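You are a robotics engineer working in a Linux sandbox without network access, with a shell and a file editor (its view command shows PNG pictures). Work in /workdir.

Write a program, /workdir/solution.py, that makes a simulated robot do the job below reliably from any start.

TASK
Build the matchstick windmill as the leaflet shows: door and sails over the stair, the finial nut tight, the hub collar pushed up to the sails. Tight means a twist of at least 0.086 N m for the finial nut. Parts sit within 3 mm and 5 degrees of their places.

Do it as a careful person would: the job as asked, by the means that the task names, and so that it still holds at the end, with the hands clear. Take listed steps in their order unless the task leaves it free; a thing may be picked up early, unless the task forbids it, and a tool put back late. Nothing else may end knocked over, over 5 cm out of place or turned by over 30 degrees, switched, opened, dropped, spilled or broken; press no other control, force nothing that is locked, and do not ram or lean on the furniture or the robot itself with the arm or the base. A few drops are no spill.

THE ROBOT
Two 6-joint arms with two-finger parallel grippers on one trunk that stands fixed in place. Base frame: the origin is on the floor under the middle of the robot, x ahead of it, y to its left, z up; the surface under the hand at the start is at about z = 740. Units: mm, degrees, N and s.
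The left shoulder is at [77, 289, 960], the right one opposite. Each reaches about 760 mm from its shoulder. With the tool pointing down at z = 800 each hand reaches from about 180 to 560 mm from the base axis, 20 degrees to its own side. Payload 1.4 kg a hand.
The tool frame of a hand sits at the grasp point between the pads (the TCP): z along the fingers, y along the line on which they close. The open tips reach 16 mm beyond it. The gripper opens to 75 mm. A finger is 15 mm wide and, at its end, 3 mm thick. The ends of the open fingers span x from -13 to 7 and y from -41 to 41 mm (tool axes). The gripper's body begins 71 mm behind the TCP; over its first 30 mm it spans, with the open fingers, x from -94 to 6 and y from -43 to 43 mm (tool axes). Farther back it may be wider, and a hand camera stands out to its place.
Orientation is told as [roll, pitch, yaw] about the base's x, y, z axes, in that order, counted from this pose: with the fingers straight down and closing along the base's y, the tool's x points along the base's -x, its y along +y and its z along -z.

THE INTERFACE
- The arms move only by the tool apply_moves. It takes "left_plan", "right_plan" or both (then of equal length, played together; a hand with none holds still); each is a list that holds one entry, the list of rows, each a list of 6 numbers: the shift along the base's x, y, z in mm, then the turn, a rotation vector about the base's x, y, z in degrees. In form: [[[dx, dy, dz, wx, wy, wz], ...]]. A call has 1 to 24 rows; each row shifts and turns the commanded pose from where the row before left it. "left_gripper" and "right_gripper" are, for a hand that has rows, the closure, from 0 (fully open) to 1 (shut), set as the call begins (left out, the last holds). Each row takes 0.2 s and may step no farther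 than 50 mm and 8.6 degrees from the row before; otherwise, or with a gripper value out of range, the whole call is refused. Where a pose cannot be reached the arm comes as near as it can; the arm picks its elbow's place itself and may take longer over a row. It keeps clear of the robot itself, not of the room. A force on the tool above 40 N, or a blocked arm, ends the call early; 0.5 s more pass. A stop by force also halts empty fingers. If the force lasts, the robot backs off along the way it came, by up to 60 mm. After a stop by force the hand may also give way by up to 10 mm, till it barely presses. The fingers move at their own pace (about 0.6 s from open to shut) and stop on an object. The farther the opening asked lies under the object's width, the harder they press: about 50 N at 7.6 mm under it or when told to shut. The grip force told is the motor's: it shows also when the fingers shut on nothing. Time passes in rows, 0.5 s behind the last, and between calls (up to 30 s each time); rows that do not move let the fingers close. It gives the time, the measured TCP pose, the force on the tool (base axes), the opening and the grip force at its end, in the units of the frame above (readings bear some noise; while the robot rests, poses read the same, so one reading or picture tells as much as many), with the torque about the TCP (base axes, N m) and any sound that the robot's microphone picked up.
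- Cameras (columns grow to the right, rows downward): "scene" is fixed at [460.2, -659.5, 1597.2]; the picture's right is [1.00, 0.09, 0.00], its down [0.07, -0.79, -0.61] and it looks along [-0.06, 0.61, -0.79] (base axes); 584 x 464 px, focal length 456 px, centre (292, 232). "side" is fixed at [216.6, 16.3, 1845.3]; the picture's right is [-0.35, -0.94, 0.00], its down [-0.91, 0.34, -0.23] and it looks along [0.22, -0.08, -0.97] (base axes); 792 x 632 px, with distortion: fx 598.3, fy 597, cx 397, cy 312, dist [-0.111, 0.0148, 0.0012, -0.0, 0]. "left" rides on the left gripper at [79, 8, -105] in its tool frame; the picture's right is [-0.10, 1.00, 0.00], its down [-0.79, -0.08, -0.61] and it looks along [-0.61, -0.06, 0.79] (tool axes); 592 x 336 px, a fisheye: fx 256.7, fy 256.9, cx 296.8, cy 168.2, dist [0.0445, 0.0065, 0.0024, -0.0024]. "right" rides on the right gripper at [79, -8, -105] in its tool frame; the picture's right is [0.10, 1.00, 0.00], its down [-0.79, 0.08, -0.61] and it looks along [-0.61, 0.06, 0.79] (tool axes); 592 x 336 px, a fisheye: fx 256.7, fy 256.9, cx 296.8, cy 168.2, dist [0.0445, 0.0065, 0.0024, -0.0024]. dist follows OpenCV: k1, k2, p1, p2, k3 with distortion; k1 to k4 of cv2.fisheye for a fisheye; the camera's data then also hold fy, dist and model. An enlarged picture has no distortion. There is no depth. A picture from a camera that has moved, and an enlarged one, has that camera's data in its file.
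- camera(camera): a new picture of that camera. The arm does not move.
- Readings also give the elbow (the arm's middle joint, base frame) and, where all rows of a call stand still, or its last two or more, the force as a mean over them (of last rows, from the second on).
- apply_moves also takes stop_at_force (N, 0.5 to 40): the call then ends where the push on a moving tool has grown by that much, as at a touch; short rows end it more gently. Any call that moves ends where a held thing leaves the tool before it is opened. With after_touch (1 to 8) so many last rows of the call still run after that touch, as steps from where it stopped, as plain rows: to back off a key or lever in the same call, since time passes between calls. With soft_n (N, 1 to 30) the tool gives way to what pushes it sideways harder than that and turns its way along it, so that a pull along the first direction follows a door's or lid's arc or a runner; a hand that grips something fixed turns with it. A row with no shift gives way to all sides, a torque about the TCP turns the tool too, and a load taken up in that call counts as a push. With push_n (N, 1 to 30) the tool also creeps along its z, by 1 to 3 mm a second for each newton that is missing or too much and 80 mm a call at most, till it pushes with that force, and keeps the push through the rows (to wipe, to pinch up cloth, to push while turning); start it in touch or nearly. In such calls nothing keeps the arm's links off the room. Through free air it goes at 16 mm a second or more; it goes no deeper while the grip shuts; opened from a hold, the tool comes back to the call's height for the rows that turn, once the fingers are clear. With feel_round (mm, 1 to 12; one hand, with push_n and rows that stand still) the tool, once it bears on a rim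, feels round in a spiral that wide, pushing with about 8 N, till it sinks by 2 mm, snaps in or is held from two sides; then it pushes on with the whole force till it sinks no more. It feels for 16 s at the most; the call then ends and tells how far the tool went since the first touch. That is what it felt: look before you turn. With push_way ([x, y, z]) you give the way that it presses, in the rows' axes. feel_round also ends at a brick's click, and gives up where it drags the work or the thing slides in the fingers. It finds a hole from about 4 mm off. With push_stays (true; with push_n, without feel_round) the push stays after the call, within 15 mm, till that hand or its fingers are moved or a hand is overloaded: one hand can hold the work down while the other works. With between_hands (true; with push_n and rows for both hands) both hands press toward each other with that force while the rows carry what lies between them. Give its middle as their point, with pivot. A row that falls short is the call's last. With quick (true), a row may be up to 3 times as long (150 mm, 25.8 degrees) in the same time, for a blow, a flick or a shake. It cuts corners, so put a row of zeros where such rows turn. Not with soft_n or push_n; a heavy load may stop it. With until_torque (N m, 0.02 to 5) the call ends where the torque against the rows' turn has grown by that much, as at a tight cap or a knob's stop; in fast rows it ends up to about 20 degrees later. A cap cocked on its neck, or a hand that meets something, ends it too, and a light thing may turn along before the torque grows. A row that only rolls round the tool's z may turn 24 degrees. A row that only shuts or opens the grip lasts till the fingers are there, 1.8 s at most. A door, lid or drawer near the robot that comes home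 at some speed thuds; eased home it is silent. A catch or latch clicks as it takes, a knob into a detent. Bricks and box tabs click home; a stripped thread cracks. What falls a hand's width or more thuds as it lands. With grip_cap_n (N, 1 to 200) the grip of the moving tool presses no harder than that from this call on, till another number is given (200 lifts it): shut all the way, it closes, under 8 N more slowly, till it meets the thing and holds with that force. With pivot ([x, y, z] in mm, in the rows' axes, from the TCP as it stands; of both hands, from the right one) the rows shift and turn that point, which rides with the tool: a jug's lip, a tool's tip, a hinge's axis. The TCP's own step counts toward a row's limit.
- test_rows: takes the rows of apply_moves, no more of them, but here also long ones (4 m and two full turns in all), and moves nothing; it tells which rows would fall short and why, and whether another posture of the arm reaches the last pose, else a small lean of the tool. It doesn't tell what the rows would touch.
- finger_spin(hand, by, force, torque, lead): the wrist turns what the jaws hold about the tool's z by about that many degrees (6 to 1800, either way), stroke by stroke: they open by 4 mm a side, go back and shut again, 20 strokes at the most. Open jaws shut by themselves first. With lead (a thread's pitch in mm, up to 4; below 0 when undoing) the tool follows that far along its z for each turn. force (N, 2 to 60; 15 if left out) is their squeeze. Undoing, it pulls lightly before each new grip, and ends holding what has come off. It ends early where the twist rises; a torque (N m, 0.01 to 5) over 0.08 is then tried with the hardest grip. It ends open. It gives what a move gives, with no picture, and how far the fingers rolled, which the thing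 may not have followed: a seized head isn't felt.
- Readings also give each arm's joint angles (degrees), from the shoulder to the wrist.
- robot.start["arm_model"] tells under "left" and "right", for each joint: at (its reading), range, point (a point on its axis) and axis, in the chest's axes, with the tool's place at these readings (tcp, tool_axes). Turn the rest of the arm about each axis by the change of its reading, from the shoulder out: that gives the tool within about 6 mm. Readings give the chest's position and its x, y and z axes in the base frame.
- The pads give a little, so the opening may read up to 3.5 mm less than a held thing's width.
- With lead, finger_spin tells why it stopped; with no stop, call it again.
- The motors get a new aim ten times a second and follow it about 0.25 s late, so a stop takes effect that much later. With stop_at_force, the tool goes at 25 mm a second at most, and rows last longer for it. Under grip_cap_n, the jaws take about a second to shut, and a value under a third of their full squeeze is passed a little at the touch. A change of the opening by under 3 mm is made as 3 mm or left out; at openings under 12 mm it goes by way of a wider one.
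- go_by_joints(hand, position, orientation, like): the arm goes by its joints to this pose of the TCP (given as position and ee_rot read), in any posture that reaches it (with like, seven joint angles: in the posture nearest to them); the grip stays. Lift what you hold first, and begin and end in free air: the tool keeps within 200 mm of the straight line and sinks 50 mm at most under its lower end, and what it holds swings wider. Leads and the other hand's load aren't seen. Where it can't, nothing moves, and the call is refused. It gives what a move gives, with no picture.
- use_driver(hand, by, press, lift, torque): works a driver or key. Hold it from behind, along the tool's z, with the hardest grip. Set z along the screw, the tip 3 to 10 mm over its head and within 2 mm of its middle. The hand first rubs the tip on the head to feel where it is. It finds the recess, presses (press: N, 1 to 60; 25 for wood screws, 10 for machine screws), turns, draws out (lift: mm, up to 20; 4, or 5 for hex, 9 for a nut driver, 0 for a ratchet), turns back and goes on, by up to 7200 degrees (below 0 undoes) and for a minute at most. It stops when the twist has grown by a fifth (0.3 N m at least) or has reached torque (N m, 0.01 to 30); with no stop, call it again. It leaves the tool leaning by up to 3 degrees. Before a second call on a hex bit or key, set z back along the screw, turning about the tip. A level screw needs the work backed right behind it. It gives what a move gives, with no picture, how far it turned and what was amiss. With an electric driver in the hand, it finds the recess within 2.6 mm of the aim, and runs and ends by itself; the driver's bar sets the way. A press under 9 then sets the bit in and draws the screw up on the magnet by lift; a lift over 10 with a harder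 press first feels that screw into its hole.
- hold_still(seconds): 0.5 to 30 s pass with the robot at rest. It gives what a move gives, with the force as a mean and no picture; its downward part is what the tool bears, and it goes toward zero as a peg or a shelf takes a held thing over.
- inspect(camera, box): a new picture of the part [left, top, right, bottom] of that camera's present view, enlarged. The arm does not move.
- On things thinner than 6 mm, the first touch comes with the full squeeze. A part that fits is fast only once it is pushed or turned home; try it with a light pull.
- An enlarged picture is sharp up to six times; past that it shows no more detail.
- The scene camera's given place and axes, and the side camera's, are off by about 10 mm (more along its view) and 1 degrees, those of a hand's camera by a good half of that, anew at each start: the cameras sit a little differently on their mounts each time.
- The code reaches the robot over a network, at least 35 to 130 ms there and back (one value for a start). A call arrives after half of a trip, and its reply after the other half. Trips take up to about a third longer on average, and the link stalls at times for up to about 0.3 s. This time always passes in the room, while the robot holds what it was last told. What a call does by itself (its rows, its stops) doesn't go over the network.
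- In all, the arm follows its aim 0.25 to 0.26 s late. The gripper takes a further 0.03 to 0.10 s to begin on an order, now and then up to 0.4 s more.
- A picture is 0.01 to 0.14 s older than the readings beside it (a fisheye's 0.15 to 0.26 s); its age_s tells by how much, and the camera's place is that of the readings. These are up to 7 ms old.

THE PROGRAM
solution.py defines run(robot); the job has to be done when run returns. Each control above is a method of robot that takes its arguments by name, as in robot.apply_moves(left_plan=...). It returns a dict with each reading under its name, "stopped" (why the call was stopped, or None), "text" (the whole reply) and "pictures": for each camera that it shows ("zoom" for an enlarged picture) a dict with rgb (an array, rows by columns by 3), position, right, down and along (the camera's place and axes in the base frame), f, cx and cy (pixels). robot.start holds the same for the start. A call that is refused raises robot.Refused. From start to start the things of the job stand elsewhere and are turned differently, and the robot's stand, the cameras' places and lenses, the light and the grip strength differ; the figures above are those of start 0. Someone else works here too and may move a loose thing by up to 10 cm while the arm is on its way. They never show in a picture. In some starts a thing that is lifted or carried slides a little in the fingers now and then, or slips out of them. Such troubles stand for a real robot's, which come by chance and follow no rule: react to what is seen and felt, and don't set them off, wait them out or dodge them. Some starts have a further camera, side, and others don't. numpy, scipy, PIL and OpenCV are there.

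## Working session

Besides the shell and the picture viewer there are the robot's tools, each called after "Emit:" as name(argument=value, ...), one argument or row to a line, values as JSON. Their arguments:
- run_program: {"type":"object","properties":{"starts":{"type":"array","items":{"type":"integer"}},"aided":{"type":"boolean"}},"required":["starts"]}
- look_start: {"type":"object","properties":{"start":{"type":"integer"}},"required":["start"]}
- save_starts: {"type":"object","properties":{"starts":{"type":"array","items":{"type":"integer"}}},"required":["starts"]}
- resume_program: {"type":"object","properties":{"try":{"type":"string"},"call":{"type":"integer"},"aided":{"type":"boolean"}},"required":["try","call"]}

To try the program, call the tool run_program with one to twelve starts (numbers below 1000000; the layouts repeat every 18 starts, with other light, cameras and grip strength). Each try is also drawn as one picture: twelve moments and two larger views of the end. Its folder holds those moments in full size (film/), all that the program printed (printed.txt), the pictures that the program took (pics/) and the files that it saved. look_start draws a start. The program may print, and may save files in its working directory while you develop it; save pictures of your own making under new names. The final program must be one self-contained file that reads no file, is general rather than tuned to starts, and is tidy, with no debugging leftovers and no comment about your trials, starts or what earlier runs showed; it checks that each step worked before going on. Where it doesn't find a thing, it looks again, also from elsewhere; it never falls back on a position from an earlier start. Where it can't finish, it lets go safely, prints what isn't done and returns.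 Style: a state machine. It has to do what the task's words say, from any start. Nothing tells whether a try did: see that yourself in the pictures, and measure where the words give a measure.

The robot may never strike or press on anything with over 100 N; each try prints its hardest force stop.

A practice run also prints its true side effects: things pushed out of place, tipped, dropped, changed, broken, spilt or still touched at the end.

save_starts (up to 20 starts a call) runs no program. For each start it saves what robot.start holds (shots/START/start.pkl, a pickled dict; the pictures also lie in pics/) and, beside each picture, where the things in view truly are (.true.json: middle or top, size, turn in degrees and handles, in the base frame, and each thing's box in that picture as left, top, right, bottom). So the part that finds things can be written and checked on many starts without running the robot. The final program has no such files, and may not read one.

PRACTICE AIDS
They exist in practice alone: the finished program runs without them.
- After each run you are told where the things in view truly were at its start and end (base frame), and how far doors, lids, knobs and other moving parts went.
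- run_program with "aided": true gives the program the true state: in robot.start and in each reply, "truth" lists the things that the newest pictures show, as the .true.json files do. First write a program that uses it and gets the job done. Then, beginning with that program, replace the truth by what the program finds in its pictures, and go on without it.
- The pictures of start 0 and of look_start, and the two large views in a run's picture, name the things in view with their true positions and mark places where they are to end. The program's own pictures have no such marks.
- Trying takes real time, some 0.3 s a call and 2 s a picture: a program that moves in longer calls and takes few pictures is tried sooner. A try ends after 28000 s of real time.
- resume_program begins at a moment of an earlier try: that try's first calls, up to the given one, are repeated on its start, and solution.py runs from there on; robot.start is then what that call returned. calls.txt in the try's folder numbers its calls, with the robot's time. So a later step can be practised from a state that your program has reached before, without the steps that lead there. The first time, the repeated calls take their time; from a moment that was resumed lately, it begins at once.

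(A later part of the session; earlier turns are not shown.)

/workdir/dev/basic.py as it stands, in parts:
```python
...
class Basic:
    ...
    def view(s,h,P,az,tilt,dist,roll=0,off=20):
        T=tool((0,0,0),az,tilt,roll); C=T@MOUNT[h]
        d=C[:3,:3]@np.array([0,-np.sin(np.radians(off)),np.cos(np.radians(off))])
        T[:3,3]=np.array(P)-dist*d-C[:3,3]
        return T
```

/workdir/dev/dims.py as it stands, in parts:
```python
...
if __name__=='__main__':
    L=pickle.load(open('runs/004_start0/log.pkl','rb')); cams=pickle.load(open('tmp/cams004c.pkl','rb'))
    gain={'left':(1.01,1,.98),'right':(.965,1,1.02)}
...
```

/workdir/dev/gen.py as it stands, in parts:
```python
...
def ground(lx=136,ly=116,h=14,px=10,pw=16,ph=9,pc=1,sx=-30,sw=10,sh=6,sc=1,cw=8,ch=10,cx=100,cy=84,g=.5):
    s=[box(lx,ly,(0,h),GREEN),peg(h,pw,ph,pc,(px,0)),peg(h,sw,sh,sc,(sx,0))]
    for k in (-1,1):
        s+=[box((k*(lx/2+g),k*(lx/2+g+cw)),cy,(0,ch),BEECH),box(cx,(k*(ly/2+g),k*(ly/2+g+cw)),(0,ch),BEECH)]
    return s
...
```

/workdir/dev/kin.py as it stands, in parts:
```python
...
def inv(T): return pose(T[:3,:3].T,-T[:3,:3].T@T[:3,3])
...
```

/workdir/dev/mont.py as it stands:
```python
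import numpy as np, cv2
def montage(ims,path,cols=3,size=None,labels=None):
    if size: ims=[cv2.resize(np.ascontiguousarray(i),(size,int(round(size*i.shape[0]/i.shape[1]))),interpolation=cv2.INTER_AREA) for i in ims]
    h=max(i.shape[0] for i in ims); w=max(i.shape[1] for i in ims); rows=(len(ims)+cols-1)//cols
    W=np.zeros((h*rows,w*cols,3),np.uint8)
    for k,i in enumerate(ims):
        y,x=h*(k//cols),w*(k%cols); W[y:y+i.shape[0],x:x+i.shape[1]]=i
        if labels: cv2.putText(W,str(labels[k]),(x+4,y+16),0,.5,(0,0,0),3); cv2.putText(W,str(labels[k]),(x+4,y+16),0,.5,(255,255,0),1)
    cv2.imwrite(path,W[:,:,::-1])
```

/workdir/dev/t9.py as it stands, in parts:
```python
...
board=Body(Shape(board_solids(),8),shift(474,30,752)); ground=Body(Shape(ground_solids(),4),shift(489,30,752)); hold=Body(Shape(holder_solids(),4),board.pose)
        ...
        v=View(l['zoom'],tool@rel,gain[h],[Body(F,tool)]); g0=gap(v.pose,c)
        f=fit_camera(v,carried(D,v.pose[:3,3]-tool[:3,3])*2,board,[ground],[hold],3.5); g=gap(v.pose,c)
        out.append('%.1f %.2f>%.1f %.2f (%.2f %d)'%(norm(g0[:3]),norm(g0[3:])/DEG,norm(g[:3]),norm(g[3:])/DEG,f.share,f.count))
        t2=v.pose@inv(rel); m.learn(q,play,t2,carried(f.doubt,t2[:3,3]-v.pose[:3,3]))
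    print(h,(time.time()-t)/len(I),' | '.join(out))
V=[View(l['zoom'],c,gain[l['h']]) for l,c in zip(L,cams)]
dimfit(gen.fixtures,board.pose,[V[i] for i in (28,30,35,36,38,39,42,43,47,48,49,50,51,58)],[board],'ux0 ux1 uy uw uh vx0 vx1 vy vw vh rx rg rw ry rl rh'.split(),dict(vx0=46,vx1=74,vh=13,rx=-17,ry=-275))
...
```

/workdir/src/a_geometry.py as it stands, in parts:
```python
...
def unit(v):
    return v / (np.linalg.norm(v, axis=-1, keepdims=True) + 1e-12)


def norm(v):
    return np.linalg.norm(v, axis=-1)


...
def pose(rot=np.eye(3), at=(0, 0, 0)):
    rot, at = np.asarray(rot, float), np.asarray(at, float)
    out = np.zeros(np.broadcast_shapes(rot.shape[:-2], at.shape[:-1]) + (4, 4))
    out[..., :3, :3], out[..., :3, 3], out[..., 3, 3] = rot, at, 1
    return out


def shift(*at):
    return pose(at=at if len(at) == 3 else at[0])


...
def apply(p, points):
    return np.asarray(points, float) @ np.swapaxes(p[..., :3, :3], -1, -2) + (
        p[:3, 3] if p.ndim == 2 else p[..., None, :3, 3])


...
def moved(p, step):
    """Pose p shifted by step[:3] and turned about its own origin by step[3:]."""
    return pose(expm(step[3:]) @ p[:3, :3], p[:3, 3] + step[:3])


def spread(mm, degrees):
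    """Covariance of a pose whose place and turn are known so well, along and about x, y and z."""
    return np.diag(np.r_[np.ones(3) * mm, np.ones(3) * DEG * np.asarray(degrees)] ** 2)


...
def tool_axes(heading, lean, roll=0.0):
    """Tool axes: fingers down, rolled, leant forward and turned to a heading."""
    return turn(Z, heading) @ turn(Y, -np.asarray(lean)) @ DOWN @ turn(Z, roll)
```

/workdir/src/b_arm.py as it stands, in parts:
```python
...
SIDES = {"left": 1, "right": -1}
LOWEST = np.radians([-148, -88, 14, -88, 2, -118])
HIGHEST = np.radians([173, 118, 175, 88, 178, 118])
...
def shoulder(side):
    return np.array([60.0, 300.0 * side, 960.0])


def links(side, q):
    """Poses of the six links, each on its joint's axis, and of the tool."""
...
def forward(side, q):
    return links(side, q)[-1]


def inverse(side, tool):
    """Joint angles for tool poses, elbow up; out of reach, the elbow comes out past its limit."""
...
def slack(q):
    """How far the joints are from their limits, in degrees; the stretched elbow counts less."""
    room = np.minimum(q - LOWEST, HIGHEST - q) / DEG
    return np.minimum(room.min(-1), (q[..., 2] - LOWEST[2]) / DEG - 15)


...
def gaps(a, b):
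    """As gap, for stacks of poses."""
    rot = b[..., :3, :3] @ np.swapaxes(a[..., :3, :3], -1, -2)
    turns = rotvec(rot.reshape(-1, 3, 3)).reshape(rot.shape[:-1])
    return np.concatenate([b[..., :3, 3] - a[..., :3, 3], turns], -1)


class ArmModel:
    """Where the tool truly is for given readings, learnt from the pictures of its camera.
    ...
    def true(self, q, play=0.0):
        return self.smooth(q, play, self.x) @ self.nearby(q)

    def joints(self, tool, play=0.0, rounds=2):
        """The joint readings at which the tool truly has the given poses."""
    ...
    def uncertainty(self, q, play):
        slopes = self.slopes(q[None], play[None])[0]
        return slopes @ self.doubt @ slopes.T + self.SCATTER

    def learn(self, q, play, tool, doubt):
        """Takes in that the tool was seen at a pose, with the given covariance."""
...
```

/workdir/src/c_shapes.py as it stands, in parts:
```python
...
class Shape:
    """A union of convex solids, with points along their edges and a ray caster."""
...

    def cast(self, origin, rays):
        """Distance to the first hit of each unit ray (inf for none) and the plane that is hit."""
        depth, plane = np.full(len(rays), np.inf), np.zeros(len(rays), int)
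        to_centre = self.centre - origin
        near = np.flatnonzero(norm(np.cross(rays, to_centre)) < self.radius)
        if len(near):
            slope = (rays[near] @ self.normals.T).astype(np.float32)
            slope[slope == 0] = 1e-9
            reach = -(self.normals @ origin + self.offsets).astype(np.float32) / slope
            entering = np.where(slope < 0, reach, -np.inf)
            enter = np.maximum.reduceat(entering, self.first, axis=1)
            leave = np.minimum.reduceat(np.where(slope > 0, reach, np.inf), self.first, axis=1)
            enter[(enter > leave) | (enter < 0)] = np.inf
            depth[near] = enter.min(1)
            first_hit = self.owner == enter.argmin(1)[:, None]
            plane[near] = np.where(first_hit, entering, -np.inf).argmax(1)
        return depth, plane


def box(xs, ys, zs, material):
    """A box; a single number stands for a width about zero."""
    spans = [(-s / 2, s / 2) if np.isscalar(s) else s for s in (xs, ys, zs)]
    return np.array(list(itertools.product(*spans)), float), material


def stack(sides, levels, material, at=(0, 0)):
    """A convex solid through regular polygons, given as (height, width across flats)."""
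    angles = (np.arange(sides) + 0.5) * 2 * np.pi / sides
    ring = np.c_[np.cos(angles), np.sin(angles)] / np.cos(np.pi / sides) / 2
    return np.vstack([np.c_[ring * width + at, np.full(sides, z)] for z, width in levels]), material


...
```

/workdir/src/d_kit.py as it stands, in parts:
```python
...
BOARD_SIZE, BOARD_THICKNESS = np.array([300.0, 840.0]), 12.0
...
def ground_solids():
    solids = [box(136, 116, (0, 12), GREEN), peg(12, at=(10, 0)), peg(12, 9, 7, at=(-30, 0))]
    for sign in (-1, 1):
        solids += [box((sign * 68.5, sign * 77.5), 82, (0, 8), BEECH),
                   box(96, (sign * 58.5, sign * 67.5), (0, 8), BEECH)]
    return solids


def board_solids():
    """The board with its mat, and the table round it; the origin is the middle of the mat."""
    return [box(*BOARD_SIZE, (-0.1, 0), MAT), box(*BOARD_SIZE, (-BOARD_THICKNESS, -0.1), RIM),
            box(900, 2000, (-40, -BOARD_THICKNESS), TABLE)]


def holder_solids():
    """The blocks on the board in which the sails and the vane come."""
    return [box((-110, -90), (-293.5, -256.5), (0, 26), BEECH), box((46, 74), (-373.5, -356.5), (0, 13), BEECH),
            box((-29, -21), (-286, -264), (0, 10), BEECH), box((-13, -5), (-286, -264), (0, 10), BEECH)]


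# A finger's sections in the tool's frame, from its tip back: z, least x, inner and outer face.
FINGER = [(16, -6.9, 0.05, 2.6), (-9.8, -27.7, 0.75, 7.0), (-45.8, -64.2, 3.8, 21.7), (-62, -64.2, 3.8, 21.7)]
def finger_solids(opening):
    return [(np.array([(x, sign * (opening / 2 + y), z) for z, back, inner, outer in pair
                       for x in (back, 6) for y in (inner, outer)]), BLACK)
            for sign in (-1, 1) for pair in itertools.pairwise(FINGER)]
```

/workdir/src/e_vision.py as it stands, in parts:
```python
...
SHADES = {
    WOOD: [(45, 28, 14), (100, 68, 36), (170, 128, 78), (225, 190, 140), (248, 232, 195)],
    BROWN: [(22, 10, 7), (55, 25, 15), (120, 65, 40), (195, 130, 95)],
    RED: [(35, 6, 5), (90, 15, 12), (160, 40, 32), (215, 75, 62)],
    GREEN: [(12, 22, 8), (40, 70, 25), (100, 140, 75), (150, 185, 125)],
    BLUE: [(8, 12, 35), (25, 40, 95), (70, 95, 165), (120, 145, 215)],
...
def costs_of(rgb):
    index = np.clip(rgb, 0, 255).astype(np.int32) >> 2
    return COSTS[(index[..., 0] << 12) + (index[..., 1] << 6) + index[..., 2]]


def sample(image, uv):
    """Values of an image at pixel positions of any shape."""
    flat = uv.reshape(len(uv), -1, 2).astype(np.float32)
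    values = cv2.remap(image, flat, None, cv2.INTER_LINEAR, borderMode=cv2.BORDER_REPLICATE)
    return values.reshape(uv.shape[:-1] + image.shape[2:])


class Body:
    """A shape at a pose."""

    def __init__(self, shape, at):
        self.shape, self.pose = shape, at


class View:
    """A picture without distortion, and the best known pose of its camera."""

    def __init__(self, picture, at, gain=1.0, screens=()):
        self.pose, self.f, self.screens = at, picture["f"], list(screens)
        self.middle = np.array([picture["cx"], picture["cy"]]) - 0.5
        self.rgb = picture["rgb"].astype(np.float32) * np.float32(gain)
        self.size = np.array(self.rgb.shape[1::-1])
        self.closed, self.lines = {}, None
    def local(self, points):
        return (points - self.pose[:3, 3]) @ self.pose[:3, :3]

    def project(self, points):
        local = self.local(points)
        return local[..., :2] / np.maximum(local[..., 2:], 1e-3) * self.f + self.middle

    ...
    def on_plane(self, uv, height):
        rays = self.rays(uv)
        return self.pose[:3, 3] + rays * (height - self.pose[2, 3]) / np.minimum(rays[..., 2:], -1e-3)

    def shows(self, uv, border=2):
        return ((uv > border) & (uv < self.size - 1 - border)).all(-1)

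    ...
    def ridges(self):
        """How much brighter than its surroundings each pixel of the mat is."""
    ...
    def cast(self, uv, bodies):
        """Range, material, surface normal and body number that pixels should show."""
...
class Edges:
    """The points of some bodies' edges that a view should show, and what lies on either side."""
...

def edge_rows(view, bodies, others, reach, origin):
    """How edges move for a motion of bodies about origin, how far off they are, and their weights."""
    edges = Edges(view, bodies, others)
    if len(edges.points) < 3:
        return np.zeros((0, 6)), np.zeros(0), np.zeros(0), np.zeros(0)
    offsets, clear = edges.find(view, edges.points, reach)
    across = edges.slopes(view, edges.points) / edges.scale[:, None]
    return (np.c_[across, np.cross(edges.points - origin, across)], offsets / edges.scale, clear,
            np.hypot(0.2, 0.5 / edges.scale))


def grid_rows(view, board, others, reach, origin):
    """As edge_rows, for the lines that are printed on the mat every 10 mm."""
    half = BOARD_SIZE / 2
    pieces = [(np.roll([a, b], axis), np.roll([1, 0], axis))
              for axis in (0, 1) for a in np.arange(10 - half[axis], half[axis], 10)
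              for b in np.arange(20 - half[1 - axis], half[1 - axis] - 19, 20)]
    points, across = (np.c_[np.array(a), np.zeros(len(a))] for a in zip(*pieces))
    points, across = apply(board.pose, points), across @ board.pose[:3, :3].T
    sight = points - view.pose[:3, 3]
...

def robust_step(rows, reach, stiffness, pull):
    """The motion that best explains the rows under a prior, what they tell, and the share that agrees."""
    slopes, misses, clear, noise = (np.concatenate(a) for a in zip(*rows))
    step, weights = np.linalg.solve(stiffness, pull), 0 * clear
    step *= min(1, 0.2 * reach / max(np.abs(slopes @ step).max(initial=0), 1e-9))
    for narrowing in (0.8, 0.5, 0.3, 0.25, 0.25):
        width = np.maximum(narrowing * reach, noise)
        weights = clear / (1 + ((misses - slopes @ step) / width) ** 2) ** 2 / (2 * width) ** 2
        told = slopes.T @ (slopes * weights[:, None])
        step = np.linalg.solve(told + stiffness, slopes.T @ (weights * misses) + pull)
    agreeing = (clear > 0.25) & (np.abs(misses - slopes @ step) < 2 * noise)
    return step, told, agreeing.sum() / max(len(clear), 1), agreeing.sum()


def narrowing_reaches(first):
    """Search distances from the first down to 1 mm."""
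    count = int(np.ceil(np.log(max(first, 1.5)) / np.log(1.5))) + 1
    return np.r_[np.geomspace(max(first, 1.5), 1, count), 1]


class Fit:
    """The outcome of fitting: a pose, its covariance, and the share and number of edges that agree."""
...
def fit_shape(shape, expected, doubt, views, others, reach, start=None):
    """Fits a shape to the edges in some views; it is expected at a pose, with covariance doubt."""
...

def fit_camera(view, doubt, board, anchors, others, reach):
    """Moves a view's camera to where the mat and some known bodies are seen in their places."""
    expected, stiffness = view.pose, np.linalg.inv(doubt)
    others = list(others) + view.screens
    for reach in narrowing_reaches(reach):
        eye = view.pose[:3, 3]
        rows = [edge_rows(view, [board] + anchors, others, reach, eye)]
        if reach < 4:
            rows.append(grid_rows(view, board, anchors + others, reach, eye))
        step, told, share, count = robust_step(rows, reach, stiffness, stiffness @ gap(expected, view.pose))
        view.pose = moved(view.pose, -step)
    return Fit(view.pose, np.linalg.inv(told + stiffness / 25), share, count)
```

View /workdir/tmp/a.png

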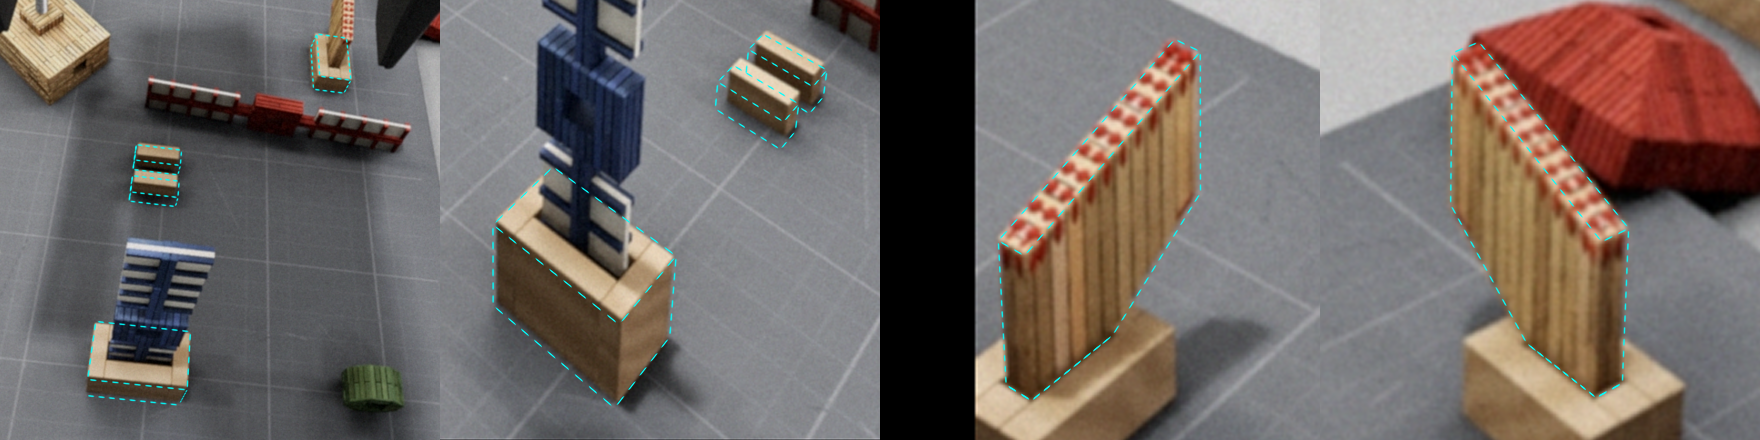

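```bash
cd /workdir && python - <<'EOF'
s=open('/workdir/src/d_kit.py').read()
a=s.index('    return [box((-110, -90)'); b=s.index("# A finger's sections")
s=s[:a]+'''    return [box((-109.4, -90.6), (-293.7, -256.3), (0, 26), BEECH),
            box((46, 74.4), (-374.4, -355.6), (0, 13), BEECH),
            box((-25, -18.5), (-285, -265), (0, 11.6), BEECH),
            box((-11, -4.5), (-285, -265), (0, 11.6), BEECH)]


'''+s[b:]
open('/workdir/src/d_kit.py','w').write(s)
s=open('/workdir/src/e_vision.py').read()
a=s.index('def grid_rows('); b=s.index('def robust_step(')
s=s[:a]+'''class Grid:
    """The pieces of the mat's lines that a view shows: one every 10 mm, each fifth one stronger."""

    PIECES = np.array([(axis, k % 5 == 0, *np.roll([way * (BOARD_SIZE[axis] / 2 - 10 * k), b], axis), 0)
                       for axis, way in ((0, -1), (1, 1)) for k in range(1, int(BOARD_SIZE[axis] / 10))
                       for b in np.arange(20, BOARD_SIZE[1 - axis] - 19, 20) - BOARD_SIZE[1 - axis] / 2])

    def __init__(self, view, board, others):
        points = apply(board.pose, self.PIECES[:, 2:])
        sight = points - view.pose[:3, 3]
        keep = np.flatnonzero(view.shows(view.project(points), 8) & (view.local(points)[:, 2] > 40)
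                              & (sight[:, 2] < -0.3 * norm(sight)))
        keep = keep[view.cast(view.project(points[keep]), others)[3] < 0]
        keep = keep[np.argsort(norm(sight[keep]) * (1 - 0.4 * self.PIECES[keep, 1]))[:500]]
        self.axis, self.strong = self.PIECES[keep, 0].astype(int), self.PIECES[keep, 1] > 0
        self.points, self.across = points[keep], board.pose[:3, :3].T[self.axis]
        self.pixel = view.local(self.points)[:, 2] / view.f
        rise = (sight[keep] * self.across).sum(1) / sight[keep, 2]
        self.slant = self.across - Z * rise[:, None]

    def profiles(self, view, offsets):
        lines = self.points[:, None] + offsets[..., None] * self.across[:, None]
        along = np.linspace(-9, 9, 16)[:, None] * np.cross(Z, self.across)[:, None, None]
        return sample(view.ridges(), view.project(lines[:, :, None] + along)).mean(2)

    def slopes(self, origin):
        return np.c_[unit(self.slant), np.cross(self.points - origin, unit(self.slant))]

    def lock(self, view, doubt):
        """The camera's motion, likely under its covariance, that brings most lines onto the picture's."""
        offsets, slopes = np.linspace(-16, 16, 81), self.slopes(view.pose[:3, 3]) * norm(self.slant)[:, None]
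        profiles = np.clip(self.profiles(view, offsets), 0, 0.02) * (1 + self.strong)[:, None]
        profiles = cv2.GaussianBlur(profiles.astype(np.float32), (9, 1), 1.3)
        random, root = np.random.default_rng(0), np.linalg.cholesky(doubt)
        tries, rows = random.normal(size=(3000, 6)) * 1.5, np.arange(len(slopes)) * len(offsets)
        for width in (0.6, 0.4, 0.25, 0.15, 0):
            index = np.clip(tries @ (slopes @ root).T / 0.4 + 40.5, 0, 80).astype(np.int32)
            score = profiles.ravel()[index + rows].mean(1) / (profiles.mean() + 1e-9)
            best = tries[np.argsort(0.01 * (tries ** 2).sum(1) - score)[:40]]
            tries = np.vstack([best, np.repeat(best, 15, 0) + random.normal(size=(600, 6)) * width])
        return root @ best[0]

    def rows(self, view, reach):
        """As edge_rows, for a motion of the mat about the camera."""
        step = np.maximum(0.5 * self.pixel * norm(self.slant), reach / 8)
        profile = self.profiles(view, np.arange(-8, 9) * step[:, None])
        best, rows = profile[:, 1:-1].argmax(1) + 1, np.arange(len(step))
        low, mid, high = (profile[rows, best + k] for k in (-1, 0, 1))
        fine = np.clip(0.5 * (high - low) / np.maximum(2 * mid - low - high, 1e-6), -0.7, 0.7)
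        return (self.slopes(view.pose[:3, 3]), (best - 8 + fine) * step / norm(self.slant),
                np.clip(mid / 0.006 - 0.25, 0, 1), np.hypot(0.08, 0.35 * self.pixel))


'''+s[b:]
a=s.index('def fit_camera(')
s=s[:a]+'''def fit_camera(view, doubt, board, anchors, others, reach):
    """Moves a view's camera to where the mat and some known bodies are seen in their places."""
    expected, stiffness, grid = view.pose, np.linalg.inv(doubt), None
    others = list(others) + view.screens
    for reach in narrowing_reaches(reach):
        if reach < 3 and grid is None:
            grid = Grid(view, board, anchors + others)
            if len(grid.points) > 30:
                view.pose = moved(view.pose, -grid.lock(view, doubt))
        rows = [edge_rows(view, [board] + anchors, others, reach, view.pose[:3, 3])]
        if grid and len(grid.points):
            rows.append(grid.rows(view, reach))
        step, told, share, count = robust_step(rows, reach, stiffness, stiffness @ gap(expected, view.pose))
        view.pose, doubt = moved(view.pose, -step), np.linalg.inv(told / 10 + stiffness)
    return Fit(view.pose, np.linalg.inv(told + stiffness / 25), share, count)
'''
open('/workdir/src/e_vision.py','w').write(s)
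s=open('dev/t9.py').read()
s=s.replace("[hold],3.5); g=gap(v.pose,c)","[hold],2); g=gap(v.pose,c); pt=apply(c,[0,0,280]); g[:3]=apply(v.pose@inv(c),pt)-pt")
s=s.replace("t2=v.pose@inv(rel); m.learn","t2=v.pose@inv(rel)\n        if f.share>.5: m.learn").replace("'%.1f %.2f>%.1f %.2f (%.2f %d)'%(norm(g0[:3]),norm(g0[3:])/DEG,norm(g[:3]),norm(g[3:])/DEG,f.share,f.count)","'%.2f>%.1f %.2f (%.2f)'%(norm(g0[3:])/DEG,norm(g[:3]),norm(g[3:])/DEG,f.share)")
s=s[:s.index("V=[View(l['zoom']")]
open('dev/t9.py','w').write(s)
EOF
export OMP_NUM_THREADS=1 OPENBLAS_NUM_THREADS=1; python dev/t9.py
```

```text
left 0.08149606840951103 0.78>0.3 0.28 (0.72) | 0.70>0.3 0.10 (0.81) | 0.23>0.2 0.10 (0.81) | 0.10>0.4 0.14 (0.76) | 0.21>0.3 0.06 (0.86) | 0.17>0.1 0.01 (0.81) | 0.18>0.4 0.08 (0.78) | 0.17>0.3 0.09 (0.85) | 0.02>0.7 0.22 (0.59) | 0.45>1.0 0.07 (0.77) | 0.27>0.6 0.03 (0.72) | 0.14>0.8 0.11 (0.74) | 0.48>0.3 0.07 (0.73) | 0.24>0.2 0.12 (0.66) | 0.15>0.4 0.19 (0.68) | 0.15>0.4 0.10 (0.71) | 0.02>0.0 0.06 (0.76) | 0.39>0.2 0.07 (0.74) | 0.26>0.1 0.10 (0.74) | 0.13>0.3 0.02 (0.73) | 0.28>0.1 0.06 (0.73) | 0.23>0.4 0.06 (0.71) | 0.15>0.5 0.15 (0.74) | 0.10>0.7 0.09 (0.74)
right 0.09542044003804524 1.14>0.2 0.20 (0.59) | 1.05>1.7 0.19 (0.57) | 0.33>1.9 0.13 (0.68) | 0.96>1.4 0.07 (0.59) | 0.56>0.4 0.08 (0.70) | 0.27>0.2 0.21 (0.62) | 0.25>0.9 0.07 (0.72) | 0.39>0.8 0.19 (0.71) | 0.44>0.3 0.05 (0.71) | 0.32>0.8 0.08 (0.56) | 0.22>0.7 0.02 (0.70) | 0.11>0.4 0.08 (0.62) | 0.15>0.2 0.06 (0.65) | 0.31>0.5 0.05 (0.51) | 0.14>0.3 0.07 (0.67) | 0.26>0.4 0.06 (0.58) | 0.13>0.2 0.04 (0.66) | 0.23>0.4 0.09 (0.53) | 0.14>0.3 0.07 (0.70) | 0.22>0.8 0.08 (0.62) | 0.29>0.2 0.10 (0.75) | 0.28>0.4 0.13 (0.65) | 0.25>0.3 0.05 (0.78) | 0.13>0.4 0.09 (0.69) | 0.29>0.3 0.12 (0.71) | 0.15>0.5 0.09 (0.76) |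 0.19>0.2 0.04 (0.76) | 0.17>0.2 0.09 (0.78) | 0.45>0.6 0.19 (0.79) | 0.19>0.4 0.11 (0.69) | 0.23>0.2 0.06 (0.82) | 0.37>0.3 0.12 (0.71)
```

```bash
cd /workdir && export OMP_NUM_THREADS=1 OPENBLAS_NUM_THREADS=1; cat > dev/t10.py <<'EOF'
from dims import *
import kin,time
L=pickle.load(open('runs/004_start0/log.pkl','rb')); cams=pickle.load(open('tmp/cams004c.pkl','rb'))
gain={'left':(1.01,1,.98),'right':(.965,1,1.02)}
board=Body(Shape(board_solids(),8),shift(474,30,752)); ground=Body(Shape(ground_solids(),4),shift(489,30,752)); hold=Body(Shape(holder_solids(),4),board.pose)
for mode in ('grid','both'):
  out=[]
  for i in range(0,64,3):
    v=View(L[i]['zoom'],cams[i],gain[L[i]['h']]); G=Grid(v,board,[ground,hold]); K=np.linalg.inv(spread(5,1))
    for reach in (1.5,1,1,1):
        rows=[G.rows(v,reach)]+([edge_rows(v,[board,ground],[hold],reach,v.pose[:3,3])] if mode=='both' else [])
        st,told,sh,n=robust_step(rows,reach,K,0*K[0]); v.pose=moved(v.pose,-st)
    g=gap(v.pose,cams[i]); pt=apply(cams[i],[0,0,280]); d=(apply(v.pose@inv(cams[i]),pt)-pt)@cams[i][:3,:3]; out.append(np.r_[d,norm(g[3:])/DEG,np.sqrt(np.trace(np.linalg.inv(told+K)[3:,3:]))/DEG])
  print(mode); print(np.array(out).T)
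EOF
python dev/t10.py
```

```text
grid
[[-0.04  0.05 -0.02 -0.04  0.01  0.03  0.04  0.03 -0.12 -0.08 -0.05 -0.1  -0.06  0.11 -0.06  0.02  0.07  0.16 -0.04  0.2   0.18  0.15]
 [-0.06 -0.05 -0.07 -0.02  0.   -0.   -0.08 -0.02  0.01  0.01  0.05  0.23  0.06  0.09  0.09  0.1   0.2   0.16  0.09  0.05  0.07  0.15]
 [ 0.14 -0.11  0.22  0.09 -0.01 -0.09  0.18  0.05 -0.06  0.05 -0.21 -0.34 -0.04 -0.08 -0.1  -0.14 -0.02 -0.24 -0.02  0.05 -0.04 -0.17]
 [ 0.08  0.02  0.07  0.05  0.02  0.05  0.13  0.02  0.07  0.02  0.08  0.07  0.06  0.09  0.04  0.01  0.09  0.05  0.04  0.05  0.07  0.05]
 [ 0.2   0.12  0.13  0.16  0.4   0.15  0.31  0.11  0.29  0.18  0.48  0.14  0.37  0.29  0.14  0.11  0.16  0.11  0.15  0.09  0.37  0.19]]
both
[[-0.2   0.02 -0.09 -0.04 -0.17 -0.2   0.31  0.03 -0.17  0.01 -0.79 -0.19 -0.02  0.07 -0.21  0.01  0.13  0.13  0.26  0.28  0.4  -0.11]
 [ 0.09  0.09 -0.09  0.07  0.21  0.24  0.06 -0.05 -0.09  0.28  0.41  0.71  0.02  0.15  0.24  0.05  0.24  0.33  0.08  0.05 -0.04 -0.09]
 [-0.2  -0.37  0.05 -0.01 -0.66 -0.73 -0.    0.14 -0.07 -0.56 -1.42 -1.51 -0.3  -0.54 -0.58 -0.27 -0.05 -0.82 -0.3  -0.26 -0.61 -0.36]
 [ 0.14  0.08  0.09  0.14  0.5   0.07  0.65  0.15  0.26  0.11  0.18  0.17  0.12  0.17  0.03  0.07  0.12  0.05  0.15  0.09  0.46  0.23]
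 [ 0.14  0.08  0.11  0.13  0.39  0.12  0.29  0.1   0.25  0.14  0.38  0.13  0.33  0.26  0.12  0.1   0.16  0.11  0.14  0.07  0.31  0.16]]
```

```bash
cd /workdir && python - <<'EOF'
s=open('/workdir/src/e_vision.py').read()
s=s.replace('''        rows = [edge_rows(view, [board] + anchors, others, reach, view.pose[:3, 3])]
        if grid and len(grid.points):
            rows.append(grid.rows(view, reach))
''','''        if grid is None:
            rows = [edge_rows(view, [board] + anchors, others, reach, view.pose[:3, 3])]
        else:
            rows = [edge_rows(view, anchors, [board] + others, reach, view.pose[:3, 3]),
                    grid.rows(view, reach)]
''')
s=s.replace("np.clip(mid / 0.006 - 0.25, 0, 1), np.hypot(0.08","4 * np.clip(mid / 0.006 - 0.25, 0, 1), np.hypot(0.08")
s=s.replace('''        step = np.maximum(0.5 * self.pixel * norm(self.slant), reach / 8)
''','''        if not len(self.points):
            return NO_ROWS
        step = np.maximum(0.5 * self.pixel * norm(self.slant), reach / 8)
''')
s=s.replace('''    edges = Edges(view, bodies, others)
    if len(edges.points) < 3:
        return np.zeros((0, 6)), np.zeros(0), np.zeros(0), np.zeros(0)
''','''    edges = Edges(view, bodies, others) if bodies else None
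    if not edges or len(edges.points) < 3:
        return NO_ROWS
''')
s=s.replace('''def edge_rows(''','''NO_ROWS = np.zeros((0, 6)), np.zeros(0), np.zeros(0), np.zeros(0)


def edge_rows(''')
open('/workdir/src/e_vision.py','w').write(s)
s=open('/workdir/src/c_shapes.py').read()
s=s.replace('''    def cast(self, origin, rays):''','''    def distance(self, points):
        """How far points lie outside the shape, at least; negative inside."""
        return np.maximum.reduceat(points @ self.normals.T + self.offsets, self.first, axis=1).min(1)

    def cast(self, origin, rays):''')
s=s.replace('''def box(xs''','''class Body:
    """A shape at a pose."""

    def __init__(self, shape, at):
        self.shape, self.pose = shape, at

    @property
    def centre(self):
        return apply(self.pose, self.shape.centre)


def box(xs''')
open('/workdir/src/c_shapes.py','w').write(s)
s=open('/workdir/src/e_vision.py').read()
a=s.index('class Body:'); b=s.index('class View:'); s=s[:a]+s[b:]
open('/workdir/src/e_vision.py','w').write(s)
EOF
cat > src/f_space.py <<'EOF'
from e_vision import *

# ----------------------------------------------------------------------------
# Free space: the arm as a set of balls, and how far they keep from bodies
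# ----------------------------------------------------------------------------


def finger_points():
    """Points on the finger that closes toward -y, as it stands when shut."""
    zs, backs, inners, outers = np.array(FINGER[::-1]).T
    points = []
    for z in (16, 13, 10, 6, 2, -3, -9, -16, -24, -33, -45, -60):
        back, inner, outer = (np.interp(z, zs, a) for a in (backs, inners, outers))
        count = int((6 - back) / (4.5 if z > -10 else 8 if z > -30 else 14)) + 2
        points += [(x, y, z) for x in np.linspace(back, 6, count) for y in (inner, outer)]
    return np.array(points)


FINGER_POINTS = finger_points()
# x, y, z and radius, in the tool's frame, of the gripper's body and of the camera on its rod.
BODY_BALLS = np.array([(x, y, -84, 18) for x in (-82, -57, -32, -6) for y in (-32, -11, 11, 32)]
                      + [(-44, 0, z, 35) for z in (-115, -140, -165)]
                      + [(x, 0, -115, 10) for x in (0, 16, 32, 48, 64)] + [(87, 0, -115, 30)], float)
# The same for the links behind the gripper, by the number of the link.
LINK_BALLS = {1: np.array([(0, 0, z, 45) for z in (130, 200, 264)], float),
              2: np.array([(x, 0, 55, 42) for x in (50, 100, 150, 200, 245)], float),
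              3: np.array([(30, 0, 20, 38), (74, 0, 0, 36), (74, 0, 60, 44)], float)}


def gripper_balls(opening):
    """The gripper in the tool's frame."""
    finger = np.vstack([np.c_[FINGER_POINTS, np.zeros(len(FINGER_POINTS))],
                        [(x, 13, -68, 13) for x in (-86, -64, -42, -20, -2)]]) + [0, opening / 2, 0, 0]
    return np.vstack([finger, finger * [1, -1, 1, 1], BODY_BALLS])


def shape_balls(shape, at):
    """A carried shape, as points along its edges."""
    points = np.vstack([shape.corners, shape.edge_points[::3]])
    points = points[np.unique(np.round(points / 3), axis=0, return_index=True)[1]]
    return np.c_[apply(at, points), np.zeros(len(points))]


def link_balls(side, tools):
    """Centres and radii of the arm behind the gripper, for a stack of tool poses."""
    frames = links(side, inverse(side, tools))
    return (np.concatenate([apply(frames[k], balls[:, :3]) for k, balls in LINK_BALLS.items()], -2),
            np.concatenate([balls[:, 3] for balls in LINK_BALLS.values()]))


def clearance(centres, radii, bodies, enough=25.0):
    """For each of a stack of sets of balls, their least distance from the bodies, up to enough."""
    least = np.full(len(centres), float(enough))
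    low, high = (centres - radii[:, None]).min(1) - enough, (centres + radii[:, None]).max(1) + enough
    for body in bodies:
        shape, corners = body.shape, apply(body.pose, body.shape.corners)
        sets = np.flatnonzero(((low < corners.max(0)) & (high > corners.min(0))).all(1))
        local = (centres[sets] - body.pose[:3, 3]) @ body.pose[:3, :3]
        outside = (np.abs(local - shape.centre) - (shape.high - shape.centre)).max(-1)
        which, ball = np.nonzero(outside < radii + least[sets, None])
        if len(which):
            np.minimum.at(least, sets[which], shape.distance(local[which, ball]) - radii[ball])
    return least


def straight(start, end, step=4.0):
    """Poses along the straight way from one pose to another, without the first."""
    way = gap(start, end)
    count = int(np.ceil(max(norm(way[:3]) / step, norm(way[3:]) / DEG / step * 2.5, 1)))
    return np.array([moved(start, way * k / count) for k in range(1, count + 1)])


def joint_line(side, start, end, step):
    """Joint angles from start to end, without the first, about step mm and step / 6 degrees apart."""
    tools = forward(side, np.linspace(start, end, 7))
    ways = gaps(tools[:-1], tools[1:])
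    longest = max(norm(ways[:, :3]).max(), norm(ways[:, 3:]).max() / DEG * 6) * 6
    return np.linspace(start, end, int(longest / step) + 2)[1:]
EOF
cat > src/g_hand.py <<'EOF'
from f_space import *

# ----------------------------------------------------------------------------
# A hand: its moves against the joints' friction, its grip and its camera
# ----------------------------------------------------------------------------

FULL_OPENING = 75.0
# How far each joint trails its command by friction, and its stiffness in N mm per radian.
FRICTION = np.radians([0.35, 1.15, 0.7, 0.65, 0.65, 0.6])
STIFFNESS = np.array([80e3, 80e3, 80e3, 10e3, 10e3, 10e3])


class Trouble(Exception):
    """A step did not work."""


def camera_pose(picture):
    u, _, v = np.linalg.svd(np.c_[picture["right"], picture["down"], picture["along"]])
    return pose(u @ v, picture["position"])


class Hand:
    """One arm with its gripper and camera. Poses are true ones unless they are called read."""

    def __init__(self, robot, name):
        self.robot, self.name, self.side = robot, name, SIDES[name]
        self.model, self.play = ArmModel(self.side), np.zeros(6)
        self.read(robot.start)
        self.command = self.q.copy()
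        self.trail = np.array([-FRICTION, FRICTION])
        self.lens = robot.start["pictures"][name]
        self.read_mount = inv(self.reading) @ camera_pose(self.lens)
        self.mount_error = np.eye(4)
        self.gain = np.ones(3)
        self.load = None

    def read(self, reply):
        angles = Rotation.from_euler("xyz", reply[f"{self.name}_ee_rot"], degrees=True)
        self.reading = pose(angles.as_matrix() @ DOWN, reply[f"{self.name}_position"])
        self.q = inverse(self.side, self.reading)
        self.opening = reply[f"{self.name}_grip_width"]
        self.force = np.array(reply[f"{self.name}_ft_force"])
        self.reply = reply

    @property
    def tool(self):
        return self.model.true(self.q, self.play)

    @property
    def mount(self):
        return self.mount_error @ self.read_mount

    def fingers(self):
        return Body(Shape(finger_solids(self.opening), 3), self.tool)

    # Moves

    def run(self, commands, **options):
        """Plays a list of joint commands, split where one is too long for a row."""
        steps = []
        for before, command in itertools.pairwise([self.command, *commands]):
            steps.extend(joint_line(self.side, before, command, 48))
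        for first in range(0, len(steps), 24):
            chunk, before = np.array(steps[first:first + 24]), self.q
            tools = forward(self.side, np.vstack([self.command, chunk]))
            rows = gaps(tools[:-1], tools[1:]) / np.r_[1, 1, 1, DEG, DEG, DEG]
            self.read(self.robot.apply_moves(**{f"{self.name}_plan": [rows.tolist()]}, **options))
            self.command = chunk[-1]
            self.track_backlash(before, chunk)
            if self.reply["stopped"]:
                self.command = self.q.copy()
                raise Trouble(f"the {self.name} arm was stopped: {self.reply['stopped']}")

    def track_backlash(self, before, commands):
        motor = [before]
        for command in commands:
            motor.append(np.clip(motor[-1], command - self.trail[1], command - self.trail[0]))
        steps = np.diff(motor, axis=0)
        made, wanted = self.q - before, motor[-1] - before
        one_way = np.abs(steps).sum(0) < np.abs(wanted) + 0.1 * DEG
        for step in np.where(one_way, made / len(steps), steps):
            self.play = np.clip(self.play + step / ArmModel.BACKLASH, -1, 1)

    def follow(self, path, **options):
        """Goes through joint readings, leading each joint by as much as it trails."""
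        way, commands = np.zeros(6), []
        for before, q in itertools.pairwise([self.q, *path]):
            way = np.clip(way + (q - before) / (0.25 * FRICTION), -1, 1)
            commands.append(q + self.trail.mean(0) + way * np.diff(self.trail, axis=0)[0] / 2)
        last_stretch = path[-1] - (self.q if len(path) < 3 else path[-3])
        self.run(commands, **options)
        for joint in np.flatnonzero((np.abs(way) == 1) & (np.abs(last_stretch) > FRICTION)):
            k, trailed = int(way[joint] > 0), self.command[joint] - self.q[joint]
            self.trail[k, joint] += 0.15 * np.clip(trailed - self.trail[k, joint], -0.5 * DEG, 0.5 * DEG)

    def joints_along(self, tools):
        """Joint readings for a row of poses that begins where the hand is."""
        path, play = self.model.joints(tools, self.play), [self.play]
        for step in np.diff(np.vstack([self.q, path]), axis=0):
            play.append(np.clip(play[-1] + step / ArmModel.BACKLASH, -1, 1))
        return self.model.joints(tools, np.array(play[1:]))

    def glide(self, tool, step=6.0, **options):
        """Goes straight to a pose, by step mm a row."""
        self.follow(self.joints_along(straight(self.tool, tool, step)), **options)

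    def grip(self, opening, **options):
        closure = float(np.clip(1 - opening / FULL_OPENING, 0, 1))
        self.run([self.command], **{f"{self.name}_gripper": closure}, **options)

    # The camera

    def picture(self, point, radius):
        """An enlarged view of a ball in the room."""
        lens, local = self.lens, apply(inv(self.tool @ self.mount), point)
        off = np.arctan2(norm(local[:2]), local[2])
        off *= 1 + sum(k * off ** (2 * n + 2) for n, k in enumerate(lens["dist"]))
        middle = unit(local[:2]) * off * lens["f"] + [lens["cx"], lens["cy"]]
        size = np.array(lens["rgb"].shape[1::-1])
        half = np.clip(np.arctan2(radius, norm(local)) * lens["f"], 50, size[1] / 2)
        middle = np.clip(middle, half, size - half)
        frame = np.r_[middle - half, middle + half].round().astype(int).tolist()
        picture = self.robot.inspect(camera=self.name, box=frame)["pictures"]["zoom"]
        mount = self.mount_error @ inv(self.reading) @ camera_pose(picture)
        mount[:3, 3] = self.mount[:3, 3]
        view = View(picture, self.tool @ mount, self.gain, [self.fingers()])
        view.mount = mount
        return view
EOF
cat > src/h_scene.py <<'EOF'
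from g_hand import *

# ----------------------------------------------------------------------------
# The scene: what stands where, and how the hands get round it
# ----------------------------------------------------------------------------

MAT_HEIGHT = 752.0
GROUND_ON_BOARD = shift(15, 0, 0)
MAT_COLOUR = np.array(SHADES[MAT][1]) / np.mean(SHADES[MAT][1])


def surroundings_solids():
    """Room to keep out of, from the board's middle: the leaflet behind it, the tools to its right."""
    leaflet = [(x + 0.3 * (z + 12), y, z) for x in (160, 500) for y in (-330, 330) for z in (-12, 330)]
    return [(np.array(leaflet, float), OTHER), box((-260, 400), (-900, -500), (-12, 110), OTHER)]


class Scene:
    """Both hands and all that is known to stand on the table."""

    def __init__(self, robot):
        self.robot = robot
        self.hands = [Hand(robot, name) for name in SIDES]
        self.board = Body(Shape(board_solids(), 8), shift(450, 100, MAT_HEIGHT))
        self.ground = Body(Shape(ground_solids(), 3), None)
        self.holders = Body(Shape(holder_solids(), 4), None)
        self.surroundings = Body(Shape(surroundings_solids(), 200), None)
        self.set_board(self.board.pose)
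        self.parts = []

    def set_board(self, at):
        self.board.pose = self.holders.pose = self.surroundings.pose = at
        self.ground.pose = at @ GROUND_ON_BOARD

    def standing(self, without=()):
        """The bodies that are known and not in a hand."""
        held = [hand.load.part for hand in self.hands if hand.load]
        parts = [part for part in self.parts if part.pose is not None and part not in held]
        return [body for body in [self.board, self.ground, self.holders] + parts if body not in without]

    def other(self, hand):
        return self.hands[self.hands[0] is hand]

    # Getting about

    def room(self, hand, tools, opening=None, carried=None, without=(), enough=25.0):
        """How far the arm keeps from everything at some tool poses."""
        balls = gripper_balls(hand.opening if opening is None else opening)
        if carried is not None:
            balls = np.vstack([balls, carried])
        centres, radii = link_balls(hand.side, tools)
        centres = np.concatenate([centres, apply(tools, balls[:, :3])], 1)
        radii = np.r_[radii, balls[:, 3]]
        return clearance(centres, radii, self.standing(without) + [self.surroundings], enough)

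    def arm_balls(self, hand, tools):
        balls = np.vstack([BODY_BALLS[[0, 3, 12, 15, 16, 18, -1]] + [0, 0, 0, 10], (-10, 0, -20, 55)])
        centres, radii = link_balls(hand.side, tools)
        return np.concatenate([centres, apply(tools, balls[:, :3])], -2), np.r_[radii, balls[:, 3]]

    def room_between_arms(self, hand, tools, other_tool=None):
        other = self.other(hand)
        theirs, their_radii = self.arm_balls(other, other.tool if other_tool is None else other_tool)
        ours, radii = self.arm_balls(hand, tools)
        return (norm(ours[:, :, None] - theirs) - radii[:, None] - their_radii).min((1, 2))

    def route(self, hand, goal):
        """Corners, in joint readings, of a way to a pose that keeps clear of everything."""
        start, end = hand.q, hand.model.joints(goal)
        carried = shape_balls(hand.load.part.shape, hand.load.pose) if hand.load else None

        def room_at(qs):
            tools = hand.model.true(np.array(qs))
            return np.minimum(self.room(hand, tools, carried=carried), self.room_between_arms(hand, tools))

        end_rooms = room_at([start, end])

        def free(a, b):
            qs = np.vstack([a, joint_line(hand.side, a, b, 16)])
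            away = [norm(forward(hand.side, qs)[:, :3, 3] - forward(hand.side, q)[:3, 3]) for q in (start, end)]
            needed = np.minimum(20, np.minimum(*(r - 1.5 + 0.1 * d for r, d in zip(end_rooms, away))))
            return (room_at(qs[::4]) > needed[::4]).all() and (room_at(qs) > needed).all()

        def raised(tool, up, back):
            inward = unit((shoulder(hand.side) - tool[:3, 3]) * [1, 1, 0])
            q = hand.model.joints(shift(up * Z + back * inward) @ tool)
            return np.clip(q, LOWEST + np.radians([4, 4, 18, 4, 4, 4]), HIGHEST - 4 * DEG)

        if free(start, end):
            return [end]
        detours = [(0, 0), (30, 0), (60, 20), (0, 60), (110, 30), (50, 110), (170, 60), (130, 150), (240, 130)]
        outs, ins = ([(norm(d), q) for d in detours for q in [raised(tool, *d) if any(d) else own] if free(own, q)]
                     for tool, own in ((hand.tool, start), (goal, end)))
        for (_, a), (_, b) in sorted(itertools.product(outs, ins), key=lambda p: p[0][0] + p[1][0]):
            if free(a, b):
                return [a, b, end]
        raise Trouble(f"the {hand.name} arm finds no free way")

    def travel(self, hand, goal):
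        """Takes a hand to a pose through free air, slowing toward the end."""
        path = [hand.q]
        for corner in self.route(hand, goal):
            if norm(corner - path[-1]) > 1e-6:
                path.extend(joint_line(hand.side, path[-1], corner, 26 if hand.load else 36))
        if len(path) > 1:
            hand.follow(path[1:-1] + [path[-1] + share * (path[-2] - path[-1]) for share in (0.4, 0.12, 0)])

    def rest_pose(self, hand):
        return pose(tool_axes(hand.side * 25 * DEG, 10 * DEG), (235, hand.side * 400, 1010))

    def park(self, hand):
        if norm(gap(hand.tool, self.rest_pose(hand))[:3]) > 30:
            self.travel(hand, self.rest_pose(hand))

    def aimed(self, hand, point, distance, rot, off_axis=20.0):
        """The tool pose with axes rot that shows a point, from a distance, beside the fingers."""
        sight = hand.mount[:3, :3] @ [0, -np.sin(off_axis * DEG), np.cos(off_axis * DEG)]
        return pose(rot, point - rot @ (distance * sight + hand.mount[:3, 3]))

    # Looking

    def look(self, hand, point, radius, reach=2.0):
        """A view of a ball in the room, with the camera's place checked against the mat."""
        view = hand.picture(point, radius)
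        self.place_camera(hand, view, reach)
        return view

    def place_camera(self, hand, view, reach):
        tool, others = hand.tool, self.standing([self.board, self.ground])
        if hand.load:
            others.append(Body(hand.load.part.shape, tool @ hand.load.pose))
        lever, expected = view.pose[:3, 3] - tool[:3, 3], view.pose
        doubt = carried(hand.model.uncertainty(hand.q, hand.play), lever)
        fit = fit_camera(view, doubt * 2, self.board, [self.ground], others, reach)
        placed_well = fit.share > 0.4 and fit.count > 25
        if placed_well:
            self.balance(hand, view, others + [self.ground])
            hand.model.learn(hand.q, hand.play, view.pose @ inv(view.mount), carried(fit.doubt, -lever))
        view.pose = view.pose if placed_well else expected
        view.screens[0].pose = view.pose @ inv(view.mount)
        view.fit = fit
        return placed_well

    def balance(self, hand, view, others):
        """Sets the camera's colour gains so that the mat has its known colour."""
        uv = np.stack(np.meshgrid(*(np.linspace(20, n - 20, 16) for n in view.size)), -1).reshape(-1, 2)
        uv = uv[view.cast(uv, [self.board] + others + view.screens)[1] == MAT]
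        if len(uv) > 40:
            rgb = sample(cv2.blur(view.rgb, (7, 7)), uv)
            seen = np.median(rgb / (rgb.mean(1, keepdims=True) + 1), 0)
            hand.gain = hand.gain * np.clip(MAT_COLOUR / seen * seen.mean(), 0.9, 1.1) ** 0.5

    def measure_mount(self, hand):
        """Finds how the camera sits on the hand from a picture of the open fingers."""
        view = hand.picture(apply(hand.tool, (0, 0, 0)), 72)
        view.pose, view.screens = view.mount, []
        shape = Shape(finger_solids(hand.opening)[:2] + finger_solids(hand.opening)[3:5], 1.5)
        view.screens = [Body(Shape([box((-94, 8), 130, (-100, -42), BLACK)], 200), np.eye(4))]
        fit = fit_shape(shape, np.eye(4), spread(8, 0.5), [view], [], 9)
        if fit.share > 0.45:
            hand.mount_error = inv(fit.pose) @ hand.mount_error
        return fit

    def ground_in(self, view):
        """Where in the room a view shows the middle of the green ground; None if it does not."""
        costs = costs_of(cv2.GaussianBlur(view.rgb, (0, 0), 2))
        green = (costs.argmin(2) == GREEN).astype(np.uint8)
        found = []
        for outline in cv2.findContours(green, cv2.RETR_EXTERNAL, cv2.CHAIN_APPROX_SIMPLE)[0]:
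            if len(outline) > 8:
                flat = view.on_plane(outline[:, 0].astype(float), MAT_HEIGHT + 12)[:, :2]
                middle, sides, _ = cv2.minAreaRect(flat.astype(np.float32))
                found.append((np.abs(np.sort(sides) - [116, 136]).max(), middle))
        return np.r_[min(found)[1], MAT_HEIGHT + 12] if found and min(found)[0] < 24 else None
EOF
cat > dev/exp.py <<'EOF'
import sys,pickle,time; sys.path[:0]=['/workdir/src','/workdir/dev']
from h_scene import *
np.set_printoptions(precision=2, suppress=True, linewidth=170)
def fmt(g): return '[%.1f %.1f %.1f | %.1f %.1f %.1f]'%(*g[:3],*(g[3:]/DEG))
def heading(hand,p): d=p-shoulder(hand.side); return np.arctan2(d[1],d[0])
def setup(robot):
    S=Scene(robot); first=True
    for hand in S.hands:
        P=S.ground.pose[:3,3]+12*Z
        S.travel(hand,S.aimed(hand,P,400,tool_axes(heading(hand,P),(0 if first else 15)*DEG),18))
        f=S.measure_mount(hand); print(hand.name,'mount',fmt(gap(np.eye(4),f.pose)),round(f.share,2),f.count)
        v=hand.picture(P,330 if first else 170); g=S.ground_in(v); print('ground',g)
        if first: S.set_board(shift(g[0]-15,g[1],752)); v=hand.picture(g,130); g=S.ground_in(v); first=False
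        P=S.ground.pose[:3,3]+12*Z
        hand.model.x[:2]+=(P-g)[:2]; v.pose=shift(P-g)@v.pose; v.screens[0].pose=hand.tool
        print(S.place_camera(hand,v,14),round(v.fit.share,2),v.fit.count)
        for dh,lean,roll,d in ((0,20,0,330),(0,40,0,330),(30,35,0,330),(-30,35,0,330),(0,30,50,330),(0,30,-50,330)):
            T=S.aimed(hand,P,d,tool_axes(heading(hand,P)+dh*DEG,lean*DEG,roll*DEG))
            if slack(hand.model.joints(T))<3 or S.room(hand,T[None],enough=60)[0]<59 or T[2,3]<900: print('skip'); continue
            S.travel(hand,T); t0=hand.tool; v=S.look(hand,P,120,6); print(' ',fmt(gap(t0,hand.tool)),round(v.fit.share,2),v.fit.count,'miss',fmt(gap(T,t0)))
        S.park(hand); print('gain',hand.gain,hand.trail/DEG)
    return S
EOF
cat > solution.py <<'EOF'
import sys; sys.path.insert(0,'/workdir/dev')
from exp import *
def run(robot):
    S=setup(robot)
    for h in S.hands: h.robot=None
    S.robot=None; pickle.dump(S,open('scene.pkl','wb'))
EOF
```

```text
(no output)
```

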